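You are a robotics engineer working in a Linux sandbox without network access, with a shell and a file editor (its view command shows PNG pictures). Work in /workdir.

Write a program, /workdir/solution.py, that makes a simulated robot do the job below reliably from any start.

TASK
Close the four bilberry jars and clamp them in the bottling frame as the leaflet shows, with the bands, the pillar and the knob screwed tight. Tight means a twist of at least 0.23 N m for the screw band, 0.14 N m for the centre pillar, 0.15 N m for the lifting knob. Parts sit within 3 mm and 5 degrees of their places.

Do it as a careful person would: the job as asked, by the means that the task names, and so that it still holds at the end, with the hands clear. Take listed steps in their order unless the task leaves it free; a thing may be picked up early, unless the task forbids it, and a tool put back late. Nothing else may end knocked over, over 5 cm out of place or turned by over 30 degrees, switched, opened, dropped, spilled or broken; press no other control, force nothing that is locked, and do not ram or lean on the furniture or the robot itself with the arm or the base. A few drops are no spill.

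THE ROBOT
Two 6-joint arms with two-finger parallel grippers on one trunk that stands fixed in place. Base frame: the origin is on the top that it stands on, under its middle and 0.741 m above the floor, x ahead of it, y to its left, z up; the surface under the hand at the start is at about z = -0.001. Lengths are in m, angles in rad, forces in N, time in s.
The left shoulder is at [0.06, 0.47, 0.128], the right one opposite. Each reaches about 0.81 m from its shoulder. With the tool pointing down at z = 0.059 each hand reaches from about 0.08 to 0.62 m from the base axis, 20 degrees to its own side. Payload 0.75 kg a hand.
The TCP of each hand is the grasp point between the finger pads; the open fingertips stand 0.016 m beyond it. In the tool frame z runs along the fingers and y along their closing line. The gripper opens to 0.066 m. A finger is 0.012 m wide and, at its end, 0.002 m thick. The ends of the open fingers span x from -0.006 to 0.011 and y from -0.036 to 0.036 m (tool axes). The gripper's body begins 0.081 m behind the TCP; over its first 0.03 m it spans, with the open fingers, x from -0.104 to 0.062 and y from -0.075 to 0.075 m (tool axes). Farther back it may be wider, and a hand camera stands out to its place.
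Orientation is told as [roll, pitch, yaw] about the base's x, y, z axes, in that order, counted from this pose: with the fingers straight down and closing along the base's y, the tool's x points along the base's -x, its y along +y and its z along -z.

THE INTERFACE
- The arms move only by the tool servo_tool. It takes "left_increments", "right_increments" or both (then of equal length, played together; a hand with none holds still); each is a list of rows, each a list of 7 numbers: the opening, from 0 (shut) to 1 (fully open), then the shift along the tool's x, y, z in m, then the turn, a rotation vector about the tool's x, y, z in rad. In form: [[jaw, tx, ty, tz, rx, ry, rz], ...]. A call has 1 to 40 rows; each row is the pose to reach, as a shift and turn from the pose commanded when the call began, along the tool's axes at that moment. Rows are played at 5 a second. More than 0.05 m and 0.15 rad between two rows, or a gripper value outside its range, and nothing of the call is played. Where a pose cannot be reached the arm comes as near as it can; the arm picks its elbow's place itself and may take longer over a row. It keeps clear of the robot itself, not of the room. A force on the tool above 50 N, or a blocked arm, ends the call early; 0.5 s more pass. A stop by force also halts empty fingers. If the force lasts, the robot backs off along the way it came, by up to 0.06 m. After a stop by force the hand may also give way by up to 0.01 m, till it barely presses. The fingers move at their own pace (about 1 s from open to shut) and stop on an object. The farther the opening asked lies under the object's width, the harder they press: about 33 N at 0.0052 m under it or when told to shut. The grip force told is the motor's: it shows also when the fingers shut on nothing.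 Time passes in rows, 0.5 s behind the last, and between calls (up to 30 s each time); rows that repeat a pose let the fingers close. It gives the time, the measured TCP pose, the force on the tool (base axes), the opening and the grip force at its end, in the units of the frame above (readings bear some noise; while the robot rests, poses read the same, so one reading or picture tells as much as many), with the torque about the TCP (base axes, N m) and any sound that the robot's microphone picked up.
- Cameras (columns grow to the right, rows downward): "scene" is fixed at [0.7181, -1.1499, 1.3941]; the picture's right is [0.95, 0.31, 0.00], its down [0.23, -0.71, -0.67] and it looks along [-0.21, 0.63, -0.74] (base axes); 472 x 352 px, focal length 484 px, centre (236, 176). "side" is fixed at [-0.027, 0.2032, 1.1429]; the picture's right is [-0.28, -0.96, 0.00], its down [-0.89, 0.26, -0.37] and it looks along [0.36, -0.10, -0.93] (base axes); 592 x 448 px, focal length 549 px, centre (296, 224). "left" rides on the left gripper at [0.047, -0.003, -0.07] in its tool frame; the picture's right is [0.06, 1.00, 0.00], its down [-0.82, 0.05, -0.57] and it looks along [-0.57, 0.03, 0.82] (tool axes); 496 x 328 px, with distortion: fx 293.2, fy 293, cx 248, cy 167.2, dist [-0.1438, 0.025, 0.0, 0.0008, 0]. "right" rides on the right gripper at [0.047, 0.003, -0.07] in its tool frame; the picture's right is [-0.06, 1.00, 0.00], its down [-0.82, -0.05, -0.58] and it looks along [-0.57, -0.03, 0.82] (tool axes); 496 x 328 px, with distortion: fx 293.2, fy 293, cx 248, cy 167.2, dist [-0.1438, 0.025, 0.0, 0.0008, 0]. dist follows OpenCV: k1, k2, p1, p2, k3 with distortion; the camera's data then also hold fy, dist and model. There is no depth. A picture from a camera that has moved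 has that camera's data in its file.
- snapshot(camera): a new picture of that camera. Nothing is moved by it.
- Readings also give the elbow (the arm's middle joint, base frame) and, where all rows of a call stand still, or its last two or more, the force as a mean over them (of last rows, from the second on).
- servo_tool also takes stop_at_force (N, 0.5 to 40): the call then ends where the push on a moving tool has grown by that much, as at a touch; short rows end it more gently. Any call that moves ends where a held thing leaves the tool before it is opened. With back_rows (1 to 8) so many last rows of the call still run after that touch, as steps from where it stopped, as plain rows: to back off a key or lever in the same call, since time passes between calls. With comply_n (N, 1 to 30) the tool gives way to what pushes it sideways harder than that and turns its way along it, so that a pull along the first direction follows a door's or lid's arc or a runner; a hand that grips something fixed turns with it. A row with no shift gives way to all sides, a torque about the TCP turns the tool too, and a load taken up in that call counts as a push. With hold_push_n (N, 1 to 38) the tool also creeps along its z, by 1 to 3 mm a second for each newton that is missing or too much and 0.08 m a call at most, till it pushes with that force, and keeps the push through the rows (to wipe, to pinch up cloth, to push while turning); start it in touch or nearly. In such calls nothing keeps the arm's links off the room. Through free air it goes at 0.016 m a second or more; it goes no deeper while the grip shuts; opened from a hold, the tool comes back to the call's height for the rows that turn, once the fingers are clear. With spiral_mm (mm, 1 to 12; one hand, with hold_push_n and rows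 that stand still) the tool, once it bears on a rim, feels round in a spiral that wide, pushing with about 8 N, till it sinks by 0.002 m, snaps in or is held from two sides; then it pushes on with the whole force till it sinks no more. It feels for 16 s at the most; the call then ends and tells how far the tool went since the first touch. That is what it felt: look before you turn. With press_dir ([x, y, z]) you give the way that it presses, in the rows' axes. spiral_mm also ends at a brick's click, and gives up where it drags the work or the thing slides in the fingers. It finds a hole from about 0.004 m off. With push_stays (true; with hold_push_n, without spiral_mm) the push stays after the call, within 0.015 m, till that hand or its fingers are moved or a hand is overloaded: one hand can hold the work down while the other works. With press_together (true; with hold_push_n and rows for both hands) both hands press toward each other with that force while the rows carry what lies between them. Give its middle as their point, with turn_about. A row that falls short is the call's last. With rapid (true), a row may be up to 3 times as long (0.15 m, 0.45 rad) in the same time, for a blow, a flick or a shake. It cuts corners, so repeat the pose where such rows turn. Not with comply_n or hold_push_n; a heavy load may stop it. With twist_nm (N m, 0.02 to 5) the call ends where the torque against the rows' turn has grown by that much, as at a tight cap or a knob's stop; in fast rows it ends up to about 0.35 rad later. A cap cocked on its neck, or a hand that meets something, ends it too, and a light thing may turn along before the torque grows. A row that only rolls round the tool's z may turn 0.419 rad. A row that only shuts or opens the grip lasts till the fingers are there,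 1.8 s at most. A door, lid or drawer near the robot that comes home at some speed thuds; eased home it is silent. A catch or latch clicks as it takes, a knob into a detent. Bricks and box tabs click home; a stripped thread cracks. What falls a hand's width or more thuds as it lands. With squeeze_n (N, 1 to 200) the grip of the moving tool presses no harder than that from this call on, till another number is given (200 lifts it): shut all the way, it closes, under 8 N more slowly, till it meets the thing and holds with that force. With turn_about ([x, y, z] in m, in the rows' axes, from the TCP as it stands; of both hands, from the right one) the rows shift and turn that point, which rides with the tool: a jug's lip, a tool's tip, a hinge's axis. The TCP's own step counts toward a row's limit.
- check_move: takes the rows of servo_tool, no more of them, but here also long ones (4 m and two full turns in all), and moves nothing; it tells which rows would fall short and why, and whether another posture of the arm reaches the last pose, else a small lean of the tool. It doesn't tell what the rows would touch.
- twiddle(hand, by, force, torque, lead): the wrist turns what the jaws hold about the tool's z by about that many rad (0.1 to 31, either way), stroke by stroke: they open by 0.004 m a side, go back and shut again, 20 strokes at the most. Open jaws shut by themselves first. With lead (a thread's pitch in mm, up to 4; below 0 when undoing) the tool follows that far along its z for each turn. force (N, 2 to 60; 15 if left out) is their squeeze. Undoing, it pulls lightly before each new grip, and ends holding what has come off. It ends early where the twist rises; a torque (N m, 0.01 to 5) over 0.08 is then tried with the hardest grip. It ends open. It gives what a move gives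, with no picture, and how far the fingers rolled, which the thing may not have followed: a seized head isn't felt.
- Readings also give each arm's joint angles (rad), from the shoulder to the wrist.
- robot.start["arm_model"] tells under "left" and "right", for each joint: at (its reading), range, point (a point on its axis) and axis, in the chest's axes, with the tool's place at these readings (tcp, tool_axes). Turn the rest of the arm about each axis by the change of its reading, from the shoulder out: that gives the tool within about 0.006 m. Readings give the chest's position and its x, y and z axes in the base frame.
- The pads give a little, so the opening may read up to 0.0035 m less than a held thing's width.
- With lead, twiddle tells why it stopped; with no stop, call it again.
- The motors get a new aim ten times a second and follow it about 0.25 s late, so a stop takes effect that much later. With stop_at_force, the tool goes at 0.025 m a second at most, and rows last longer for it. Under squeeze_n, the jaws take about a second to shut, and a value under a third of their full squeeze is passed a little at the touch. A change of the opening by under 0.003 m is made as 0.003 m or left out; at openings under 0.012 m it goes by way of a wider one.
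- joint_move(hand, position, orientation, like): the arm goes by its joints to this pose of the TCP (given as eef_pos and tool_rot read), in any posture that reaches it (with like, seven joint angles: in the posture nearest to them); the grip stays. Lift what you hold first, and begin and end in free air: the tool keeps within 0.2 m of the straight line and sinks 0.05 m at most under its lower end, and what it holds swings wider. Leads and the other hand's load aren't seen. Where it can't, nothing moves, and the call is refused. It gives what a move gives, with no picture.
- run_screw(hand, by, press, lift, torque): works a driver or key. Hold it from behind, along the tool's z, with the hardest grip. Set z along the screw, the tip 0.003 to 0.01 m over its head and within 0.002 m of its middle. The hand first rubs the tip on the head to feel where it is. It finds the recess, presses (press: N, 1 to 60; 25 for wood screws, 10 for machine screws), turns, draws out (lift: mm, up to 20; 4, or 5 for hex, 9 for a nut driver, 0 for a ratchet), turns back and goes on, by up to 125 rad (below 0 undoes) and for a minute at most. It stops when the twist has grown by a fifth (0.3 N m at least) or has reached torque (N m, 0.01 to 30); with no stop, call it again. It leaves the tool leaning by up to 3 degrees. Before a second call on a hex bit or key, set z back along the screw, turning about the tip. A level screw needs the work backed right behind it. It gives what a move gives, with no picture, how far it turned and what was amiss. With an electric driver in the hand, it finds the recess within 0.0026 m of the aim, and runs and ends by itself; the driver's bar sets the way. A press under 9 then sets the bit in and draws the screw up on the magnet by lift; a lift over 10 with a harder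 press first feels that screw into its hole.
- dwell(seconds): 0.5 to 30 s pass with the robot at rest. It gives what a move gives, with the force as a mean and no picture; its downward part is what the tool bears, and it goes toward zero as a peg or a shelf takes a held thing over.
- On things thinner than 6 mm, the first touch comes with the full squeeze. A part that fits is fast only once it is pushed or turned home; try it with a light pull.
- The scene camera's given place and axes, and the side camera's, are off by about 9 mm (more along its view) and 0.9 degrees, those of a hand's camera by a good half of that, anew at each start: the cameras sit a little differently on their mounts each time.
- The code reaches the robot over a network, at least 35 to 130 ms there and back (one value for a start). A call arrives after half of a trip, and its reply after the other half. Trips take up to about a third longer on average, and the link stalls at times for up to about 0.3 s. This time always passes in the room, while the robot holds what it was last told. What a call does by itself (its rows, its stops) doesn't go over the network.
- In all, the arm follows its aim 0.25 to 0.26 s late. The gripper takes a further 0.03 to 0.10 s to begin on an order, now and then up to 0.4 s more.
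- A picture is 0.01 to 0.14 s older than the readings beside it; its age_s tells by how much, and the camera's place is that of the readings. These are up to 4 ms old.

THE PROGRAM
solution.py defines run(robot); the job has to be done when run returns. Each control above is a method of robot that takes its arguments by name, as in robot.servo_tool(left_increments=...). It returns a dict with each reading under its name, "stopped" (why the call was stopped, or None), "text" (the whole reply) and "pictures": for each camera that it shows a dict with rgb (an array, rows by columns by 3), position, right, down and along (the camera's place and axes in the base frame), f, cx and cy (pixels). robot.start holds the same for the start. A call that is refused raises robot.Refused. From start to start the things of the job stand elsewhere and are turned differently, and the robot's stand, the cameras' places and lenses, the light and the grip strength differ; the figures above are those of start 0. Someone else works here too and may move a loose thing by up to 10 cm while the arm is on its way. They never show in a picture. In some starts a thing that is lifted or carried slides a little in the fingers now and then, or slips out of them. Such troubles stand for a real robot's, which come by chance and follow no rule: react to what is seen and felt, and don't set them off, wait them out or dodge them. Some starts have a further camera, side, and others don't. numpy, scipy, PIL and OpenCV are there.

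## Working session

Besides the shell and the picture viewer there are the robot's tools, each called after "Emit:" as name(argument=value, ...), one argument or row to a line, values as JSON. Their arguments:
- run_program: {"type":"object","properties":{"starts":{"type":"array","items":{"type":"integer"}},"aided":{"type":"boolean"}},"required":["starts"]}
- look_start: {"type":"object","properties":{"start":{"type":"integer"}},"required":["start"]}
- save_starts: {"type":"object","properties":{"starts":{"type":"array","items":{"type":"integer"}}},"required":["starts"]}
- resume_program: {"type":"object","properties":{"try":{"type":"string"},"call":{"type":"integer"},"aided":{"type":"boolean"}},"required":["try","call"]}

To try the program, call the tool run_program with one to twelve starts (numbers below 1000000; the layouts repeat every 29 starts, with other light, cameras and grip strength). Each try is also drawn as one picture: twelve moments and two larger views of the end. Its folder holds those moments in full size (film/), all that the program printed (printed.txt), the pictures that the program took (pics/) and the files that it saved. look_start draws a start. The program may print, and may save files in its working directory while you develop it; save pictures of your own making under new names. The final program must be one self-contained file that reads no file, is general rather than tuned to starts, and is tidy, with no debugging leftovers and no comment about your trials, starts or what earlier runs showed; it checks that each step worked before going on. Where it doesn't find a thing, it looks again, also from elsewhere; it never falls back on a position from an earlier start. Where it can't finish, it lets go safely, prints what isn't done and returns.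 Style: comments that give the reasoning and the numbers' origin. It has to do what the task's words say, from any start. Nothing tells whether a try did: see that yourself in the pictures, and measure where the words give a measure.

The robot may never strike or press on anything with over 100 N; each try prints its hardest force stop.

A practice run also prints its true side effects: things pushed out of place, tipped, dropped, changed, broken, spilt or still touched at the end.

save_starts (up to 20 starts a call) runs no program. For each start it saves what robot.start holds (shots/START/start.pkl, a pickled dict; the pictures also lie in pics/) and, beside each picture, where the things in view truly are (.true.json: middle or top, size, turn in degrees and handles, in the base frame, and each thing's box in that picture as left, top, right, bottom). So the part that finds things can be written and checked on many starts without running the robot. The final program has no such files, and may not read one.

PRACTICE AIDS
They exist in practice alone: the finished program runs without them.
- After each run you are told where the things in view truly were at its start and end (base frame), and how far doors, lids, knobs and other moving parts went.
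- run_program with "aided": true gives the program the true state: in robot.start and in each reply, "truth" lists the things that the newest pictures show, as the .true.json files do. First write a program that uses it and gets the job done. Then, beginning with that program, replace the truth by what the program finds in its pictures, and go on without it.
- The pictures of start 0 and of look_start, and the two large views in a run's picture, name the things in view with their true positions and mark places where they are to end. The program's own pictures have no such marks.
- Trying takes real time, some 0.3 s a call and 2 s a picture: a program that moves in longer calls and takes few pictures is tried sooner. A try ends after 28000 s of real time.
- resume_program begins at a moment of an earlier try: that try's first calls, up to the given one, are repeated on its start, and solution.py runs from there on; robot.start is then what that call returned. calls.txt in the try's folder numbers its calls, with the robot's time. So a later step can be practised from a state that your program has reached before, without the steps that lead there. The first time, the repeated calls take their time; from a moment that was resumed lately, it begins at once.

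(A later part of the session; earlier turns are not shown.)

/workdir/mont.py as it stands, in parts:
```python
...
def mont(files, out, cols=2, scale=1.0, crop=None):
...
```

```bash
cd /workdir && cat src/b_arm.py && cat x/dev.py && cat x/e4.py && cat mk.sh && cat x/vis0.py
```

```text
# ----------------------------------------------------------------------------------------
# Moving an arm
# ----------------------------------------------------------------------------------------

OPEN = 0.066  # the gripper's full opening
TIP = 0.016  # the fingertips stand this far beyond the TCP


class Lag:
    """How far a joint's command has to lie beyond the angle at which it is to rest.

    Gravity pulls each joint below its command and friction holds it back against the way it
    last went; at the stretched shoulder the two ways lie 0.045 rad (25 mm) apart. The first
    guesses below are this kind of arm's; a Kalman filter for each joint rescales them from
    every free move and keeps a drifting rest, which also takes up a load's weight.
    """

    SAG = np.array([0, -0.057, -0.016, 0, 0, 0])  # rad per m of gravity's lever
    PLAY = np.array([0.003, 0.009, 0.008, 0.003, 0.006, 0.003])  # half of friction's band
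    PLAY_PER_LEVER = np.array([0, 0.026, 0, 0, 0, 0])
    SCATTER = 0.002  # of the place where a joint comes to rest

    def __init__(self):
        self.state = np.tile([0.0, 1.0, 1.0], (6, 1))  # rest, factor of SAG, factor of PLAY
        self.spread = np.tile(np.diag([0.002**2, 0.3**2, 0.4**2]), (6, 1, 1))

    def terms(self, levers, way):
        play = self.PLAY + self.PLAY_PER_LEVER * abs(levers)
        return np.stack([np.ones(6), self.SAG * levers, way * play], 1)

    def expected(self, levers, way):
        return (self.terms(levers, way) * self.state).sum(1)

    def loosen(self, by):
        self.spread[:, 0, 0] += np.square(by)

    def learn(self, levers, way, lag, moved):
        self.loosen(np.minimum(0.0007 + 0.02 * abs(moved).max(), 0.002))
        terms = self.terms(levers, way)
        for j in np.flatnonzero((abs(way) > 0.99) & (moved * way > 0.002)):
            pull = self.spread[j] @ terms[j]
            gain = pull / (terms[j] @ pull + self.SCATTER**2)
            self.state[j] += gain * np.clip(lag[j] - terms[j] @ self.state[j], -0.015, 0.015)
            self.spread[j] -= np.outer(gain, pull)


class Arm:
    """One arm. Poses given to it and read from it are true ones, as far as calibrated."""

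    def __init__(self, robot, name):
        self.robot, self.name = robot, name
        self.links = Links(robot.start["arm_model"][name], np.array(robot.start["chest position"]))
        self.side = np.sign(self.links.shoulder[1])
        # Joint offsets (6), joint flex per m of lever (6), the camera's shift and turn (6).
        self.errors = np.zeros(18)
        self.lag, self.way = Lag(), np.zeros(6)
        self.opening, self.squeeze = OPEN, None
        self.read(robot.start)
        self.command = self.read_pose
        self.command_known = False
        picture = robot.start["pictures"][name]
        tcp, axes = self.read_pose
        camera = np.column_stack([picture[axis] for axis in ("right", "down", "along")])
        self.told_mount = axes.T @ (picture["position"] - tcp), rotation(rotation_vector(axes.T @ camera))

    def read(self, reply):
        def value(key):
            return np.array(reply[f"{self.name}_{key}"])

        self.read_pose = value("eef_pos"), Rotation.from_euler("xyz", value("tool_rot")).as_matrix() @ DOWN
        self.angles = self.links.angles(value("joint angles"))
        self.force, self.moment = value("wrist_force"), value("moment")
        self.width, self.grip = float(value("gripper_width")), float(value("grasp_force"))

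    def joint_errors(self, angles):
        return self.errors[:6] + self.errors[6:12] * self.links.levers(angles)

    def true_pose(self, angles, read_pose):
        """The pose reading is finer than the angles, so it is corrected, not replaced."""
        (ideal, real), (ideal_axes, real_axes) = self.links.pose([angles, angles + self.joint_errors(angles)])
        return read_pose[0] + real - ideal, real_axes @ ideal_axes.T @ read_pose[1]

    @property
    def tcp(self):
        return self.true_pose(self.angles, self.read_pose)[0]

    @property
    def axes(self):
        return self.true_pose(self.angles, self.read_pose)[1]

    def mount(self):
        """The camera's place and axes in the tool frame."""
        return self.told_mount[0] + self.errors[12:15], rotation(self.errors[15:]) @ self.told_mount[1]

    def bearing_to(self, point):
        return bearing(point[:2] - self.links.shoulder[:2])

    def angles_for(self, tcp, axes):
        """The readings at which the tool truly has this pose."""
        angles = self.links.solve(tcp, axes)
        return angles - self.joint_errors(angles)

    def reaches(self, tcp, axes):
        """Whether poses lie inside the joints' ranges, with elbow and wrist not quite straight."""
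        true = self.links.solve(tcp, axes)
        read = true - self.errors[:6]
        inside = ((read > self.links.low + 0.05) & (read < self.links.high - 0.05)).all(-1)
        return inside & (np.minimum(true, read)[..., 2] > 0.15) & (read[..., 4] > 0.3)

    def play(self, poses, **options):
        """Commands raw poses as rows. Returns why the robot stopped early, or None."""
        if self.squeeze:
            options["squeeze_n"] = self.squeeze
        for first in range(0, len(poses), 40):
            part = poses[first:first + 40]
            place, axes = self.command
            rows = [[float(np.clip(self.opening / OPEN, 0, 1)), *(axes.T @ (p - place)).tolist(),
                     *rotation_vector(axes.T @ a).tolist()] for p, a in part]
            reply = self.robot.servo_tool(**{f"{self.name}_increments": rows}, **options)
            self.read(reply)
            if reply["stopped"]:
                # After a stop the robot commands about the pose that it has reached.
                self.command, self.command_known = self.read_pose, False
                return reply["stopped"]
            self.command = part[-1]
        return None

    def follow(self, path, free=True, **options):
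        """Goes through joint readings, each commanded ahead by its lag."""
        begin = before = self.angles
        poses = [self.command]
        for angles in path:
            self.way = np.clip(self.way + (angles - before) / 0.001, -1, 1)
            before = angles
            command = angles + self.lag.expected(self.links.levers(angles), self.way)
            command[2] = max(command[2], 0.08)  # a straight elbow could flip over
            poses += between(poses[-1], self.links.pose(command), 0.048, 0.145)
        stopped = self.play(poses[1:] + poses[-1:], **options)
        if free and not stopped:
            self.lag.learn(self.links.levers(self.angles), self.way, command - self.angles, self.angles - begin)
        return stopped

    def line(self, tcp, axes, step=0.02, **options):
        """Goes straight to a pose, by `step` in each fifth of a second."""
        poses = between((self.tcp, self.axes), (tcp, axes), step, 0.13)
        return self.follow([self.angles_for(*pose) for pose in poses], **options)

    def arc(self, tcp, axes):
        """The way to a pose round the shoulder, on which no joint passes its end."""
        ends = np.array([self.angles + self.joint_errors(self.angles), self.links.solve(tcp, axes)])
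        offsets = np.array([self.tcp, tcp]) - self.links.shoulder
        polar = np.column_stack([bearing(offsets), norm(offsets[:, :2]), offsets[:, 2]])
        yaws = ends[:, 0] - ends[:, 5]
        tilts = [about_z(-yaw) @ a for yaw, a in zip(yaws, (self.axes, axes))]
        tilting = rotation_vector(tilts[0].T @ tilts[1])
        length = norm((polar[1] - polar[0]) * [polar[:, 1].max(), 1, 1])
        count = int(max(length / 0.035, (abs(yaws[1] - yaws[0]) + norm(tilting)) / 0.13)) + 1
        poses = []
        for share in np.arange(1, count + 1) / count:
            angle, radius, height = polar[0] + share * (polar[1] - polar[0])
            place = self.links.shoulder + [radius * np.cos(angle), radius * np.sin(angle), height]
            poses.append((place, about_z(yaws[0] + share * (yaws[1] - yaws[0])) @ tilts[0] @ rotation(share * tilting)))
        return poses

    def swing(self, tcp, axes):
        """A long move through free air."""
        if not self.command_known:
            self.fix_command()
        return self.follow([self.angles_for(*pose) for pose in self.arc(tcp, axes)])

    def fix_command(self):
        """Rows count from the commanded pose, which no reading tells; a joint move sets it."""
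        place, axes = self.links.pose(self.angles + self.lag.expected(self.links.levers(self.angles), 0))
        try:
            reply = self.robot.joint_move(hand=self.name, position=place.tolist(),
                                          orientation=Rotation.from_matrix(axes @ DOWN).as_euler("xyz").tolist())
        except self.robot.Refused:
            self.lag.loosen(0.005)
            return
        self.read(reply)
        self.command_known = not reply["stopped"]
        self.command = (place, axes) if self.command_known else self.read_pose

    def set_fingers(self, opening, squeeze=None, rows=2):
        self.opening, self.squeeze = opening, squeeze or self.squeeze
        return self.play([self.command] * rows)


def between(start, end, step, turn):
    """Evenly spaced poses after `start` up to `end`, no farther apart than step and turn."""
    shift, turning = end[0] - start[0], rotation_vector(start[1].T @ end[1])
    count = int(max(norm(shift) / step, norm(turning) / turn)) + 1
    return [(start[0] + s * shift, start[1] @ rotation(s * turning)) for s in np.arange(1, count + 1) / count]


# ---- dev logging ----
import pickle as _pk
np.set_printoptions(precision=4,suppress=True,linewidth=200)
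class Rec:
    def __init__(s,robot):
        s._r=robot; s.start=robot.start; s.Refused=robot.Refused; s.f=open('calls.pkl','wb'); s.n=0; s.last=robot.start; _pk.dump(('start',{},robot.start),s.f)
    def __getattr__(s,k):
        def f(**kw):
            s.n+=1
            try: r=getattr(s._r,k)(**kw)
            except s.Refused as e:
                _pk.dump((k,kw,{'refused':str(e)}),s.f); s.f.flush(); print('REFUSED',k,e); raise
            _pk.dump((k,kw,r),s.f); s.f.flush(); s.last=r
            ex=[l for l in r['text'].split('\n') if not l.startswith(('left_','right_','chest','time','taken')) and 'joints allow' not in l]
            if ex: print('   [%d %s]'%(s.n,k),*ex)
            return r
        return f
def run(robot):
    robot=Rec(robot)
    arms=[Arm(robot,'left'),Arm(robot,'right')]
    def go(a,az,r,z,lean,dy):
        az=-a.side*az; p=a.links.shoulder*[1,1,0]+[r*np.cos(az),r*np.sin(az),z]; R=tool_axes(az-a.side*dy,lean)
        if not a.reaches(p,R): print('no',az,r); return
        a.swing(p,R); print(a.name,np.round((a.tcp-p)*1e3,1),np.round(rotation_vector(a.axes@R.T)*1e3))
    for a in arms: go(a,0.3,0.2,0.3,-0.1,0)
    for a in arms:
        for az in ([-0.7] if a.side>0 else [])+[-0.2,0.3,0.8,1.3,1.85]:
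            go(a,az,0.2,0.3,-0.15,0); robot.snapshot(camera=a.name)
        for P in [(1.15,0.38,0.26,0,1.0),(1.0,0.42,0.26,0,0.2),(0.9,0.42,0.26,0.1,-0.6),(0.9,0.42,0.26,0,-1.4),(1.0,0.42,0.24,-0.1,-2.3)]:
            go(a,*P); robot.snapshot(camera=a.name)
        go(a,0.0,0.2,0.3,-0.1,0)
        print(a.lag.state.T)
#!/bin/bash
cat src/*.py "$@" > solution.py; python3 -m py_compile solution.py; date
import sys; sys.path.insert(0,'/workdir/x'); sys.path.insert(0,'/workdir')
from base0 import *
from mont import mont
from scipy.optimize import least_squares
def proj(c,Rc,pc,X):
    Y=(X-pc)@Rc; x=Y[...,0]/Y[...,2]; y=Y[...,1]/Y[...,2]; r2=x*x+y*y
    k1,k2,p1,p2,k3=c['dist']; g=1+k1*r2+k2*r2*r2
    return np.stack([c['cx']+c['f']*(x*g+2*p1*x*y+p2*(r2+2*x*x))-0.5,c['cy']+c['fy']*(y*g+p1*(r2+2*y*y)+2*p2*x*y)-0.5],-1)
def ray(c,uv):
    K=np.array([[c['f'],0,c['cx']-.5],[0,c['fy'],c['cy']-.5],[0,0,1]])
    x=cv2.undistortPointsIter(np.array(uv,float).reshape(-1,1,2),K,np.array(c['dist']),None,None,(3,30,1e-9)).reshape(-1,2)
    return np.c_[x,np.ones(len(x))]
def cam(c): return np.c_[c['right'],c['down'],c['along']],np.array(c['position'])
def samp(im,uv): return cv2.remap(im,uv[...,0].astype('f4'),uv[...,1].astype('f4'),cv2.INTER_CUBIC,borderMode=cv2.BORDER_REPLICATE)
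def edges(im,uv,n,w):
    s=np.arange(-w-1,w+1.01,0.5); t=n[:,::-1]*[1,-1]
    P=sum(samp(im,uv[:,None]+n[:,None]*s[None,:,None]+k*t[:,None]) for k in(-1,0,1))/3
    if P.ndim==2:P=P[...,None]
    G=np.linalg.norm(P[:,2:]-P[:,:-2],axis=2); s=s[1:-1]
    pk=(G[:,1:-1]>=G[:,:-2])&(G[:,1:-1]>=G[:,2:])
    sc=np.sqrt(G[:,1:-1])*pk*np.exp(-.5*(s[1:-1]/w)**2)
    k=sc.argmax(1)+1; i=np.arange(len(k)); a,b,c=G[i,k-1],G[i,k],G[i,k+1]
    d=s[k]+0.25*(a-c)/np.minimum(a-2*b+c,-1e-6)
    return d,b*(sc.max(1)>0)
def square(cx,cy,h,z,n):
    t=((np.arange(n)+.5)/n*2-1)*0.92; P=[];N=[]
    for a in range(4):
        nx,ny=np.cos(a*np.pi/2),np.sin(a*np.pi/2)
        P.append(np.c_[cx+h*nx-h*ny*t,cy+h*ny+h*nx*t,t*0+z]); N.append(np.tile([-ny,nx,0],(n,1)))
    return np.vstack(P),np.vstack(N)
def framepts(a=0.052,h=0.027):
    L=[square(0,0,.1,0,30)]+[square(i*a,j*a,h,0,8) for i in(-1,1) for j in(-1,1)]
    return np.vstack([l[0] for l in L]),np.vstack([l[1] for l in L])
def fmask(pics):
    m=np.percentile([p['rgb'].max(2) for p in pics],70,axis=0)<70
    return cv2.dilate(m.astype('u1'),np.ones((9,9)))>0
def vis(uv,fm):
    ok=(uv[:,0]>3)&(uv[:,0]<492)&(uv[:,1]>3)&(uv[:,1]<324); u=np.clip(uv.round().astype(int),0,[495,327])
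    return ok&~fm[u[:,1],u[:,0]]
def fitcam(c,Rc,pc,X,T,fm,ws=(12,8,5,3,2,2)):
    im=cv2.GaussianBlur(c['rgb'].astype('f4'),(0,0),0.6)
    for w in ws:
        uv=proj(c,Rc,pc,X); t=proj(c,Rc,pc,X+T*1e-4)-uv; t/=np.linalg.norm(t,axis=1)[:,None]; n=t[:,::-1]*[1,-1]
        d,g=edges(im,uv,n,w); m=uv+n*d[:,None]; ok=vis(uv,fm)&vis(m,fm)&(g>6)
        f=least_squares(lambda x:((proj(c,rv(x[3:])@Rc,pc+x[:3],X[ok])-m[ok])*n[ok]).sum(1),np.zeros(6),loss='cauchy',f_scale=w/5)
        Rc,pc=rv(f.x[3:])@Rc,pc+f.x[:3]
    return Rc,pc,ok,m,n,f.fun
```

```bash
cd /workdir && cat mont.py && cat > calls.py <<'E'
import pickle,sys,numpy as np
def load(run):
    f=open(f'/workdir/runs/{run}/calls.pkl','rb'); L=[]
    while True:
        try: L.append(pickle.load(f))
        except EOFError: return L
if __name__=='__main__':
    from mont import mont
    L=load(sys.argv[1]); P=[list(r['pictures'].values())[0]['rgb'][::-1,::-1] for k,kw,r in L if k=='snapshot']
    ids=eval(sys.argv[5]) if len(sys.argv)>5 else range(len(P))
    mont([np.ascontiguousarray(P[i]) for i in ids],sys.argv[2],int(sys.argv[3]),float(sys.argv[4]))
E
python3 calls.py 007_start2 tmp/a.png 4 0.9; ls start0 start0/pics
```

```text
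import sys, cv2, numpy as np
def mont(files, out, cols=2, scale=1.0, crop=None):
    ims=[]
    for f in files:
        im=cv2.imread(f) if isinstance(f,str) else f
        if im is None: continue
        if crop: im=im[crop[1]:crop[3],crop[0]:crop[2]]
        im=cv2.resize(im,None,fx=scale,fy=scale,interpolation=cv2.INTER_CUBIC if scale>1 else cv2.INTER_AREA)
        if isinstance(f,str): cv2.putText(im,f[-28:],(3,12),0,0.4,(0,255,255),1)
        ims.append(im)
    h=max(i.shape[0] for i in ims); w=max(i.shape[1] for i in ims)
    rows=(len(ims)+cols-1)//cols
    M=np.zeros((rows*h,cols*w,3),np.uint8)
    for k,i in enumerate(ims):
        M[k//cols*h:k//cols*h+i.shape[0],k%cols*w:k%cols*w+i.shape[1]]=i
    cv2.imwrite(out,M)
if __name__=='__main__':
    mont(sys.argv[4:],sys.argv[1],int(sys.argv[2]),float(sys.argv[3]))
start0:
pics

start0/pics:
000_left.json
000_left.png
000_right.json
000_right.png
000_scene.json
000_scene.png
000_side.json
000_side.png
```

View /workdir/tmp/a.png

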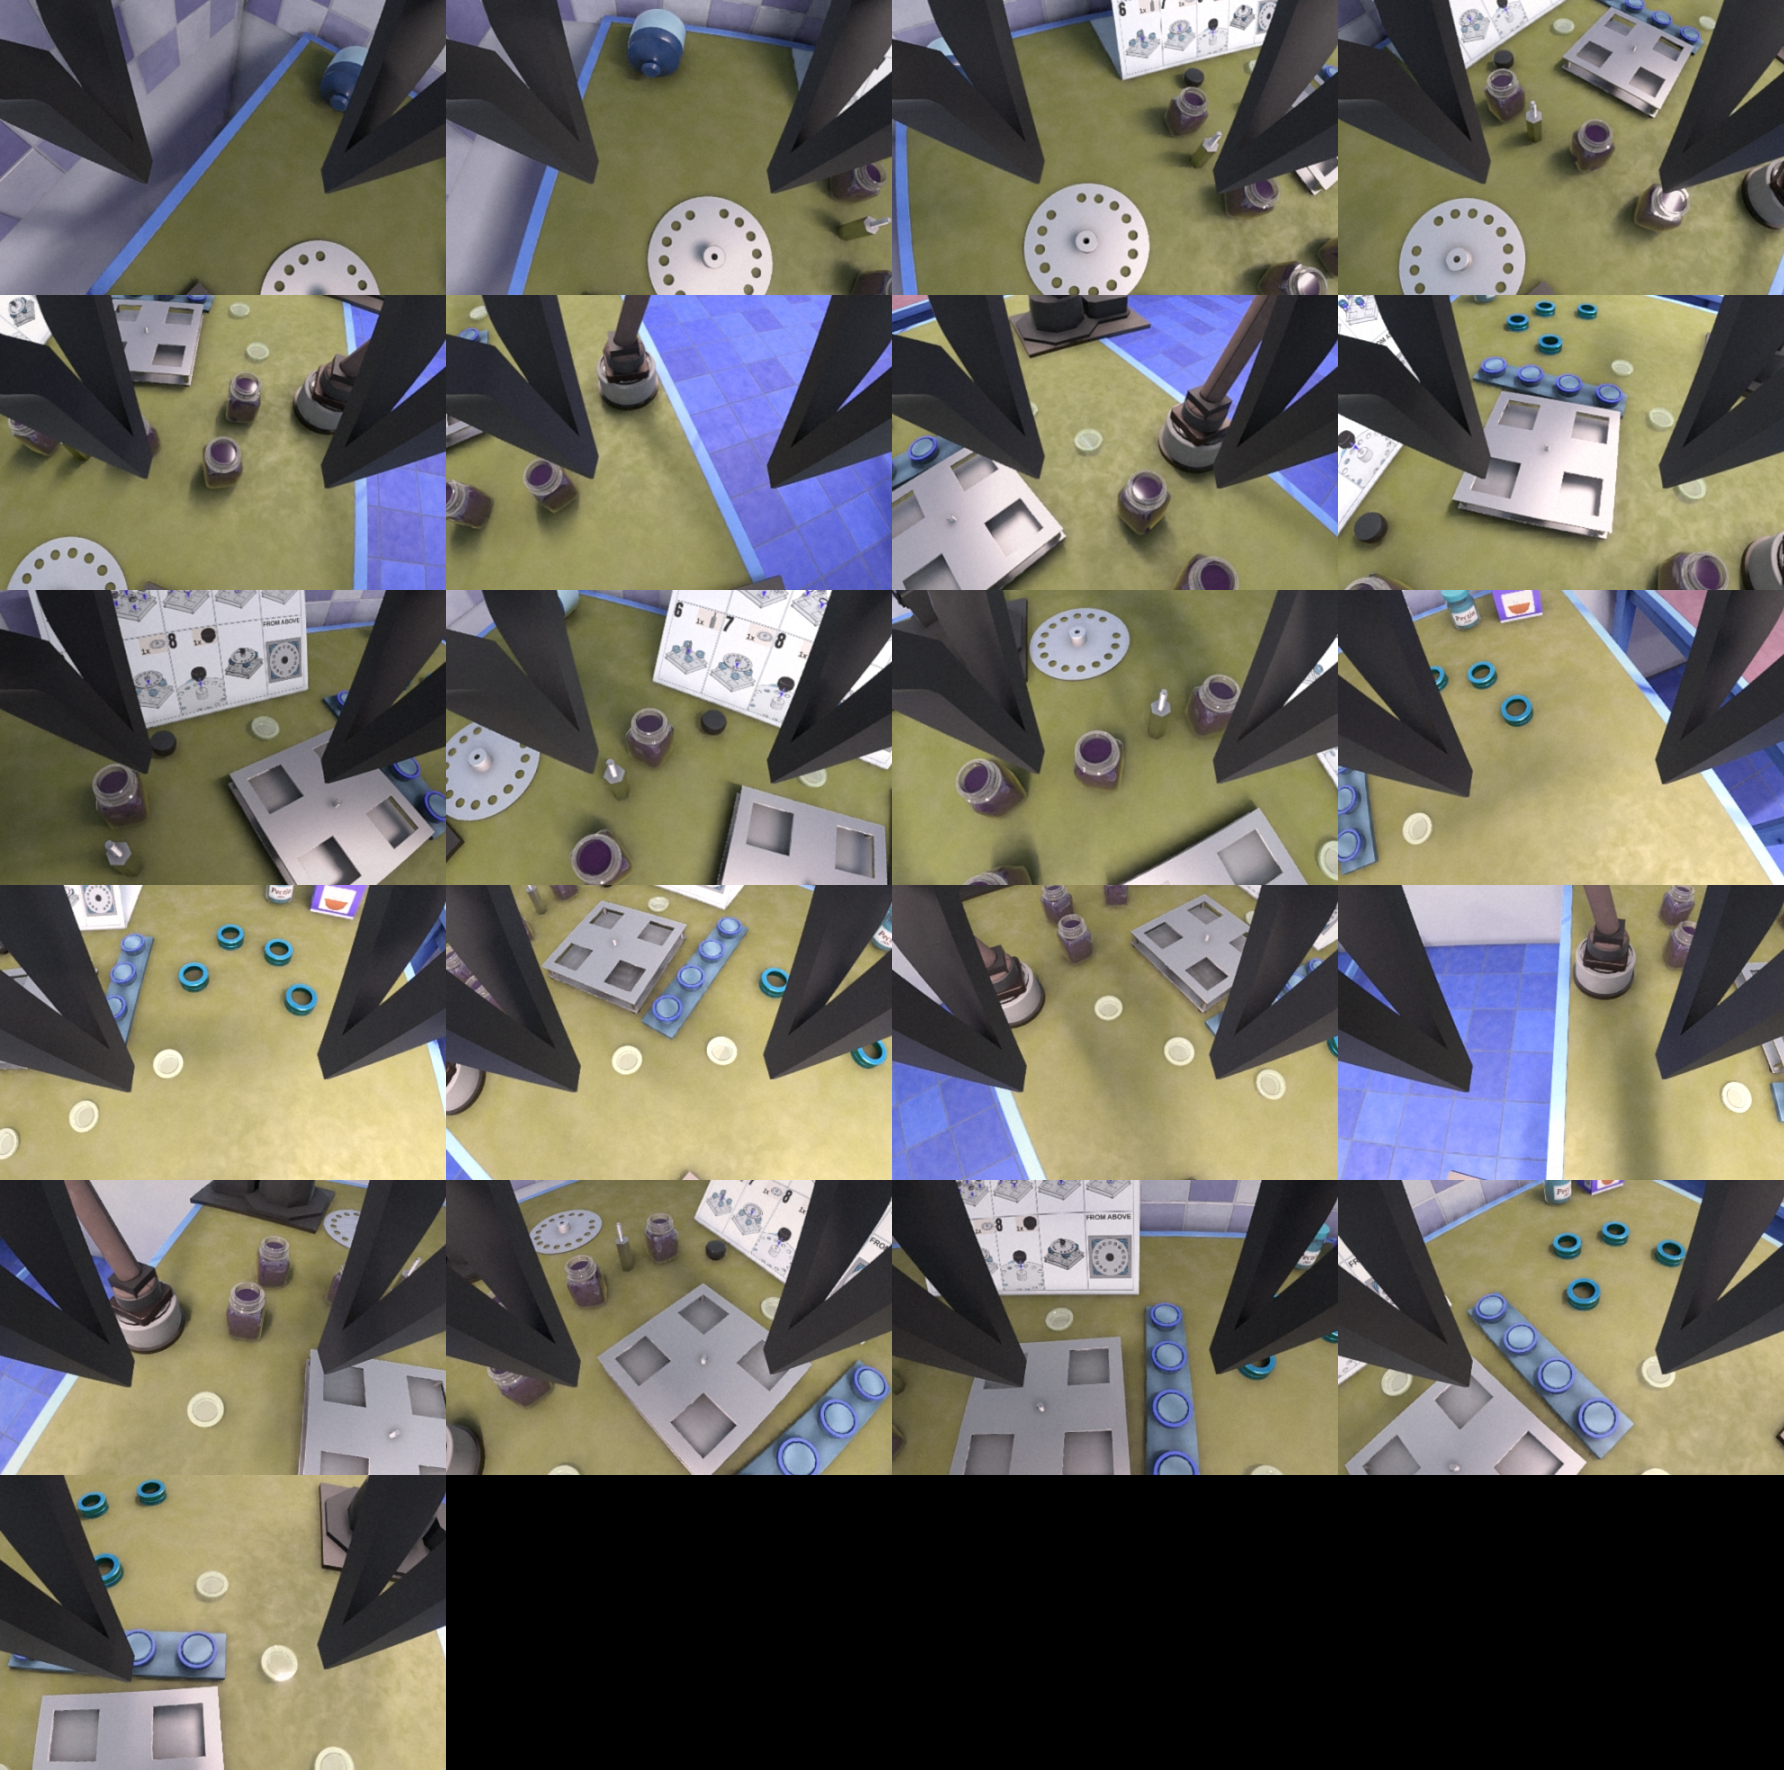

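View /workdir/start0/pics/000_side.png

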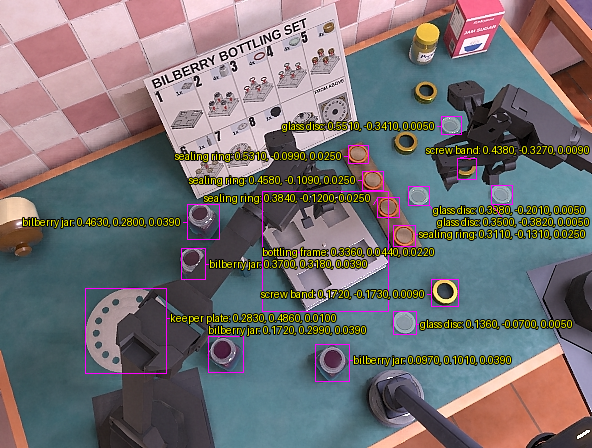

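```bash
cd /workdir && sed -i 's/\[::-1,::-1\]/[::-1,::-1,::-1]/' calls.py && ./mk.sh x/dev.py x/e4.py && cat x/t6.py | head -60
```

```text
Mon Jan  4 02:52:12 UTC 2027cat: x/t6.py: No such file or directory
```

Emit:
run_program(
  starts=[0,1,3,5,8,11,14,17,20,22,25,26],
  aided=true,
)

```text
start 0: the program ran to its end; ended at 59 s after 48 calls; force stops 0; side effects: none; picture: runs/008_start0/film.png
truly, at the start (base frame, m): bottling frame middle [0.336, 0.044, 0.022], turned -77.0 degrees; bilberry jar middle [0.097, 0.101, 0.039], turned -65.0 degrees; sealing ring middle [0.311, -0.131, 0.025], turned -82.0 degrees; glass disc middle [0.398, -0.201, 0.005], turned -79.0 degrees; bilberry jar middle [0.37, 0.318, 0.039], turned 172.0 degrees; sealing ring middle [0.384, -0.12, 0.025], turned -82.0 degrees; glass disc middle [0.136, -0.07, 0.005], turned -42.0 degrees; bilberry jar middle [0.463, 0.28, 0.039], turned -136.0 degrees; sealing ring middle [0.458, -0.109, 0.025], turned -82.0 degrees; glass disc middle [0.35, -0.382, 0.005], turned -72.0 degrees; bilberry jar middle [0.172, 0.299, 0.039], turned -47.0 degrees; sealing ring middle [0.531, -0.099, 0.025], turned -82.0 degrees; glass disc middle [0.551, -0.341, 0.005], turned -145.0 degrees; keeper plate middle [0.283, 0.486, 0.01], turned 81.0 degrees; screw band middle [0.438, -0.327, 0.009], turned 119.0 degrees; screw band middle [0.172, -0.173, 0.009], turned -28.0 degrees
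truly, at the end (base frame, m): bottling frame middle [0.336, 0.044, 0.022], turned -77.0 degrees; bilberry jar middle [0.097, 0.101, 0.039], turned -65.0 degrees; sealing ring middle [0.311, -0.131, 0.025], turned -82.0 degrees; glass disc middle [0.398, -0.201, 0.005], turned -79.0 degrees; bilberry jar middle [0.37, 0.318, 0.039], turned 172.0 degrees; sealing ring middle [0.384, -0.12, 0.025], turned -82.0 degrees; glass disc middle [0.136, -0.07, 0.005], turned -42.0 degrees; bilberry jar middle [0.463, 0.28, 0.039], turned -136.0 degrees; sealing ring middle [0.458, -0.109, 0.025], turned -82.0 degrees; glass disc middle [0.35, -0.382, 0.005], turned -72.0 degrees; bilberry jar middle [0.172, 0.299, 0.039], turned -47.0 degrees; sealing ring middle [0.531, -0.099, 0.025], turned -82.0 degrees; glass disc middle [0.551, -0.341, 0.005], turned -145.0 degrees; keeper plate middle [0.283, 0.486, 0.01], turned 81.0 degrees; screw band middle [0.438, -0.327, 0.009], turned 119.0 degrees; screw band middle [0.172, -0.173, 0.009], turned -28.0 degrees
left [-1.2  0.1  2.7] [ 1. -3. -2.]
right [-1.4 -0.5  1. ] [-4. -5. -5.]
left [ 2.5  0.1 -0. ] [ 5. -6. -7.]
left [-2.9 -0.6 -2.5] [-7.  9.  3.]
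left [ 0.1  0.3 -1. ] [ 4. -3.  7.]
left [ 1.1 -2.9  1. ] [-6.  3. -3.]
left [2.3 2.9 1.5] [-7. -4.  7.]
left [0.1 0.3 0.8] [-6.  4. -9.]
left [-1.6  0.3  1.1] [ 1.  2. -4.]
left [ 0.5  1.4 -0.4] [2. 1. 1.]
left [ 1.3  0.1 -0.6] [-3.  1. -2.]
left [ 0.  -0.6 -0.3] [-1. -6.  2.]
left [-1.   0.6 -0.2] [ 2.  4. -2.]
left [ 2.2  0.4 -0.2] [ 5. -1.  5.]
[[ 0.0014  0.0011 -0.0042 -0.0008  0.0019  0.0012]
 [ 1.      0.8488  0.856   1.      1.      1.    ]
 [ 1.5852  0.7785  0.9082  0.5967  0.3961  0.9764]]
right [-0.8 -0.8 -0.1] [4. 6. 8.]
right [ 2.3 -1.9 -0.1] [-5.  0. -9.]
right [ 0.2  2.2 -0.3] [ 6. -3. -2.]
right [-0.4 -0.6 -1.3] [-3.  1.  2.]
right [ 0.1 -0.8 -0.8] [ 2. -1. -5.]
right [ 1.  -2.7  0.9] [ 3. -4. -3.]
right [-0.5  1.8  0.2] [-3. -1. -1.]
right [ 0.9  0.7 -1.1] [-3.  3. -2.]
right [ 1.1 -1.  -0.8] [ 1.  2. -1.]
right [-1.1  0.9 -1.7] [-5. -4.  7.]
right [-0.1 -0.1  1. ] [-3. -2. -7.]
[[-0.0004  0.0005  0.0015  0.0026 -0.0022  0.0008]
 [ 1.      0.9115  1.0746  1.      1.      1.    ]
 [ 1.24    0.8868  1.1574  0.5019  0.6247  0.8405]]

start 1: the program ran to its end; ended at 59 s after 48 calls; force stops 0; side effects: none; picture: runs/008_start1/film.png
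truly, at the start (base frame, m): bottling frame middle [0.236, 0.095, 0.018], turned -171.0 degrees; bilberry jar middle [0.396, 0.354, 0.036], turned -115.0 degrees; sealing ring middle [0.233, -0.083, 0.021], turned -97.0 degrees; glass disc middle [0.119, -0.07, 0.001], turned 112.0 degrees; bilberry jar middle [0.195, 0.328, 0.036], turned 53.0 degrees; sealing ring middle [0.306, -0.092, 0.021], turned -97.0 degrees; glass disc middle [0.213, -0.21, 0.001], turned -129.0 degrees; bilberry jar middle [0.509, 0.389, 0.036], turned 122.0 degrees; sealing ring middle [0.38, -0.1, 0.021], turned -97.0 degrees; glass disc middle [0.482, -0.021, 0.001], turned -20.0 degrees; bilberry jar middle [0.429, 0.221, 0.036], turned 69.0 degrees; sealing ring middle [0.453, -0.109, 0.021], turned -97.0 degrees; glass disc middle [0.399, -0.357, 0.001], turned -169.0 degrees; keeper plate middle [0.522, 0.566, 0.006], turned -168.0 degrees; screw band middle [0.321, -0.183, 0.005], turned -98.0 degrees; screw band middle [0.249, -0.342, 0.005], turned -133.0 degrees
truly, at the end (base frame, m): bottling frame middle [0.236, 0.095, 0.018], turned -171.0 degrees; bilberry jar middle [0.396, 0.354, 0.036], turned -115.0 degrees; sealing ring middle [0.233, -0.083, 0.021], turned -97.0 degrees; glass disc middle [0.119, -0.07, 0.001], turned 112.0 degrees; bilberry jar middle [0.195, 0.328, 0.036], turned 53.0 degrees; sealing ring middle [0.306, -0.092, 0.021], turned -97.0 degrees; glass disc middle [0.213, -0.21, 0.001], turned -129.0 degrees; bilberry jar middle [0.509, 0.389, 0.036], turned 122.0 degrees; sealing ring middle [0.38, -0.1, 0.021], turned -97.0 degrees; glass disc middle [0.482, -0.021, 0.001], turned -20.0 degrees; bilberry jar middle [0.429, 0.221, 0.036],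 turned 69.0 degrees; sealing ring middle [0.453, -0.109, 0.021], turned -97.0 degrees; glass disc middle [0.399, -0.357, 0.001], turned -169.0 degrees; keeper plate middle [0.522, 0.566, 0.006], turned -168.0 degrees; screw band middle [0.321, -0.183, 0.005], turned -98.0 degrees; screw band middle [0.249, -0.342, 0.005], turned -133.0 degrees
left [-1.3 -0.1 -1.8] [ 2. -5.  2.]
right [-2.1 -0.3  4.5] [ 1. -2. -2.]
left [-0.8 -1.   2.9] [-7.  1. -8.]
left [0.7 1.6 1.9] [  7. -13.   8.]
left [-0.8  0.9  1.8] [-3. -3.  1.]
left [ 0.9 -2.2 -0.4] [-2. -5. -0.]
left [ 0.1 -1.1  0.5] [-1.  4. -1.]
left [-2.   0.4  0.3] [-4.  1.  3.]
left [-0.   3.1 -0.9] [6. 2. 5.]
left [-0.7  1.8 -1.7] [ 1. -2. -1.]
left [ 4.  -1.2 -0.6] [-0. -1. -2.]
left [0.1 1.2 0.7] [5. 3. 1.]
left [ 0.4 -2.2  1.2] [-1. -2. -3.]
left [ 0.4  0.6 -2.9] [ 2. -4. 14.]
[[-0.0004 -0.0009 -0.0034 -0.0019  0.0048  0.0023]
 [ 1.      0.8752  1.1293  1.      1.      1.    ]
 [ 1.1335  0.8403  0.5453  0.5131  0.814   0.6647]]
right [ 2.3 -3.2  3. ] [-1. -5.  5.]
right [-2.5  0.3 -3.2] [-1.  3.  0.]
right [ 1.2  0.7 -0.8] [ 4. -6. -2.]
right [ 0.   3.6 -0.5] [ 2. -3. -5.]
right [-2. -1. -0.] [ 2.  4. -5.]
right [-1.7 -0.4  6.7] [  1.  -5. -12.]
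right [ 2.4 -3.3 -1.1] [ 5. -7. -3.]
right [ 2.8  0.5 -6. ] [-13.   4.   1.]
right [-0.7 -2.8  1. ] [ 2. -1. -3.]
right [ 2.5  1.3 -2.2] [ 1. -3.  1.]
right [-0.6 -1.3  1.4] [ 2.  4. -5.]
[[ 0.0055 -0.0012  0.0006 -0.0018 -0.0018  0.0037]
 [ 1.      0.9697  0.5674  1.      1.      1.    ]
 [ 0.6781  0.6216  0.6294  0.644   0.4778  1.1476]]

start 3: the program ran to its end; ended at 61 s after 48 calls; force stops 0; side effects: none; picture: runs/008_start3/film.png
truly, at the start (base frame, m): bottling frame middle [0.335, -0.011, 0.02], turned -80.0 degrees; bilberry jar middle [0.488, 0.127, 0.037], turned 119.0 degrees; sealing ring middle [0.299, -0.171, 0.023], turned -85.0 degrees; glass disc middle [0.255, -0.293, 0.003], turned 96.0 degrees; bilberry jar middle [0.242, 0.157, 0.037], turned -122.0 degrees; sealing ring middle [0.372, -0.164, 0.023], turned -85.0 degrees; glass disc middle [0.617, -0.392, 0.003], turned -39.0 degrees; bilberry jar middle [0.193, 0.251, 0.037], turned 6.0 degrees; sealing ring middle [0.446, -0.158, 0.023], turned -85.0 degrees; glass disc middle [0.347, -0.399, 0.003], turned 118.0 degrees; bilberry jar middle [0.392, 0.298, 0.037], turned -22.0 degrees; sealing ring middle [0.52, -0.152, 0.023], turned -85.0 degrees; glass disc middle [0.505, -0.053, 0.003], turned 34.0 degrees; keeper plate middle [0.269, 0.506, 0.008], turned -171.0 degrees; screw band middle [0.44, -0.312, 0.007], turned 63.0 degrees; screw band middle [0.253, -0.427, 0.007], turned -73.0 degrees
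truly, at the end (base frame, m): bottling frame middle [0.335, -0.011, 0.02], turned -80.0 degrees; bilberry jar middle [0.488, 0.127, 0.037], turned 119.0 degrees; sealing ring middle [0.299, -0.171, 0.023], turned -85.0 degrees; glass disc middle [0.255, -0.293, 0.003], turned 96.0 degrees; bilberry jar middle [0.242, 0.157, 0.037], turned -122.0 degrees; sealing ring middle [0.372, -0.164, 0.023], turned -85.0 degrees; glass disc middle [0.617, -0.392, 0.003], turned -39.0 degrees; bilberry jar middle [0.193, 0.251, 0.037], turned 6.0 degrees; sealing ring middle [0.446, -0.158, 0.023], turned -85.0 degrees; glass disc middle [0.347, -0.399, 0.003], turned 118.0 degrees; bilberry jar middle [0.392, 0.298, 0.037], turned -22.0 degrees; sealing ring middle [0.52, -0.152, 0.023], turned -85.0 degrees; glass disc middle [0.505, -0.053, 0.003], turned 34.0 degrees; keeper plate middle [0.269, 0.506, 0.008], turned -171.0 degrees; screw band middle [0.44, -0.312, 0.007], turned 63.0 degrees; screw band middle [0.253, -0.427, 0.007], turned -73.0 degrees
left [-1.6  1.3  1.4] [ 1. -4. -1.]
right [-1.6 -0.7  1.3] [ 4. -5. -5.]
left [ 0.3 -1.9 -0.5] [-3. -4.  1.]
left [0.4 0.4 0.3] [ 2. -2.  1.]
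left [ 0.   0.4 -1.4] [-1.  2. -7.]
left [0.3 0.5 0.4] [ 2. -2.  8.]
left [ 0.7 -0.8 -2.8] [4. 1. 5.]
left [0.8 1.2 2.9] [-12.   3.   5.]
left [-0.1 -0.7  0.1] [ 2. -4. -1.]
left [0.8 0.2 0.8] [-2. -1. -3.]
left [-0.4 -0.3 -0.9] [-3.  3.  1.]
left [ 0.4 -0.7  1.2] [ 2. -4.  1.]
left [ 0.1  0.  -1.4] [-1.  0.  4.]
left [ 1.2 -0.6 -0.2] [ 5. -4. -0.]
[[ 0.0044  0.0007  0.0004 -0.0012  0.003   0.0033]
 [ 1.      0.9112  1.0544  1.      1.      1.    ]
 [ 1.1857  0.6845  0.5835  0.5565  0.3082  0.7549]]
right [-0.4  0.1  0. ] [-2.  2.  6.]
right [0.9 0.5 0.1] [ 4. -2. -7.]
right [-0.2 -0.1 -1.3] [-6.  3. -1.]
right [-0.2 -0.2  0.4] [5. 1. 2.]
right [0.  0.3 0.2] [-0. -0. -4.]
right [-0.7 -1.2  0.5] [-2.  3. -0.]
right [-0.2  0.9 -0.2] [ 1. -3.  2.]
right [-1.   1.1 -2.2] [-4.  5. -1.]
right [0.1 1.  0. ] [ 2. -3.  1.]
right [-0.6  0.5 -1.2] [-3.  1.  0.]
right [-1.3 -0.3 -0.2] [-2. -4. -9.]
[[ 0.0014  0.0054 -0.0037  0.0006 -0.     -0.001 ]
 [ 1.      0.9814  0.99    1.      1.      1.    ]
 [ 0.9622  0.7748  0.9208  0.6239  0.6293  0.9261]]

start 5: the program ran to its end; ended at 60 s after 48 calls; force stops 0; side effects: none; picture: runs/008_start5/film.png
truly, at the start (base frame, m): bottling frame middle [0.293, 0.127, 0.015], turned -95.0 degrees; bilberry jar middle [0.117, 0.165, 0.033], turned 148.0 degrees; sealing ring middle [0.221, -0.027, 0.018], turned -93.0 degrees; glass disc middle [0.522, -0.206, -0.002], turned 57.0 degrees; bilberry jar middle [0.334, 0.405, 0.033], turned 160.0 degrees; sealing ring middle [0.295, -0.031, 0.018], turned -93.0 degrees; glass disc middle [0.265, -0.114, -0.002], turned 140.0 degrees; bilberry jar middle [0.131, -0.06, 0.033], turned 126.0 degrees; sealing ring middle [0.369, -0.035, 0.018], turned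 -93.0 degrees; glass disc middle [0.332, -0.339, -0.002], turned 1.0 degrees; bilberry jar middle [0.404, 0.321, 0.033], turned 90.0 degrees; sealing ring middle [0.443, -0.039, 0.018], turned -93.0 degrees; glass disc middle [0.278, -0.249, -0.002], turned -2.0 degrees; keeper plate middle [0.321, 0.606, 0.003], turned -132.0 degrees; screw band middle [0.45, -0.335, 0.002], turned -58.0 degrees; screw band middle [0.158, -0.187, 0.002], turned -45.0 degrees
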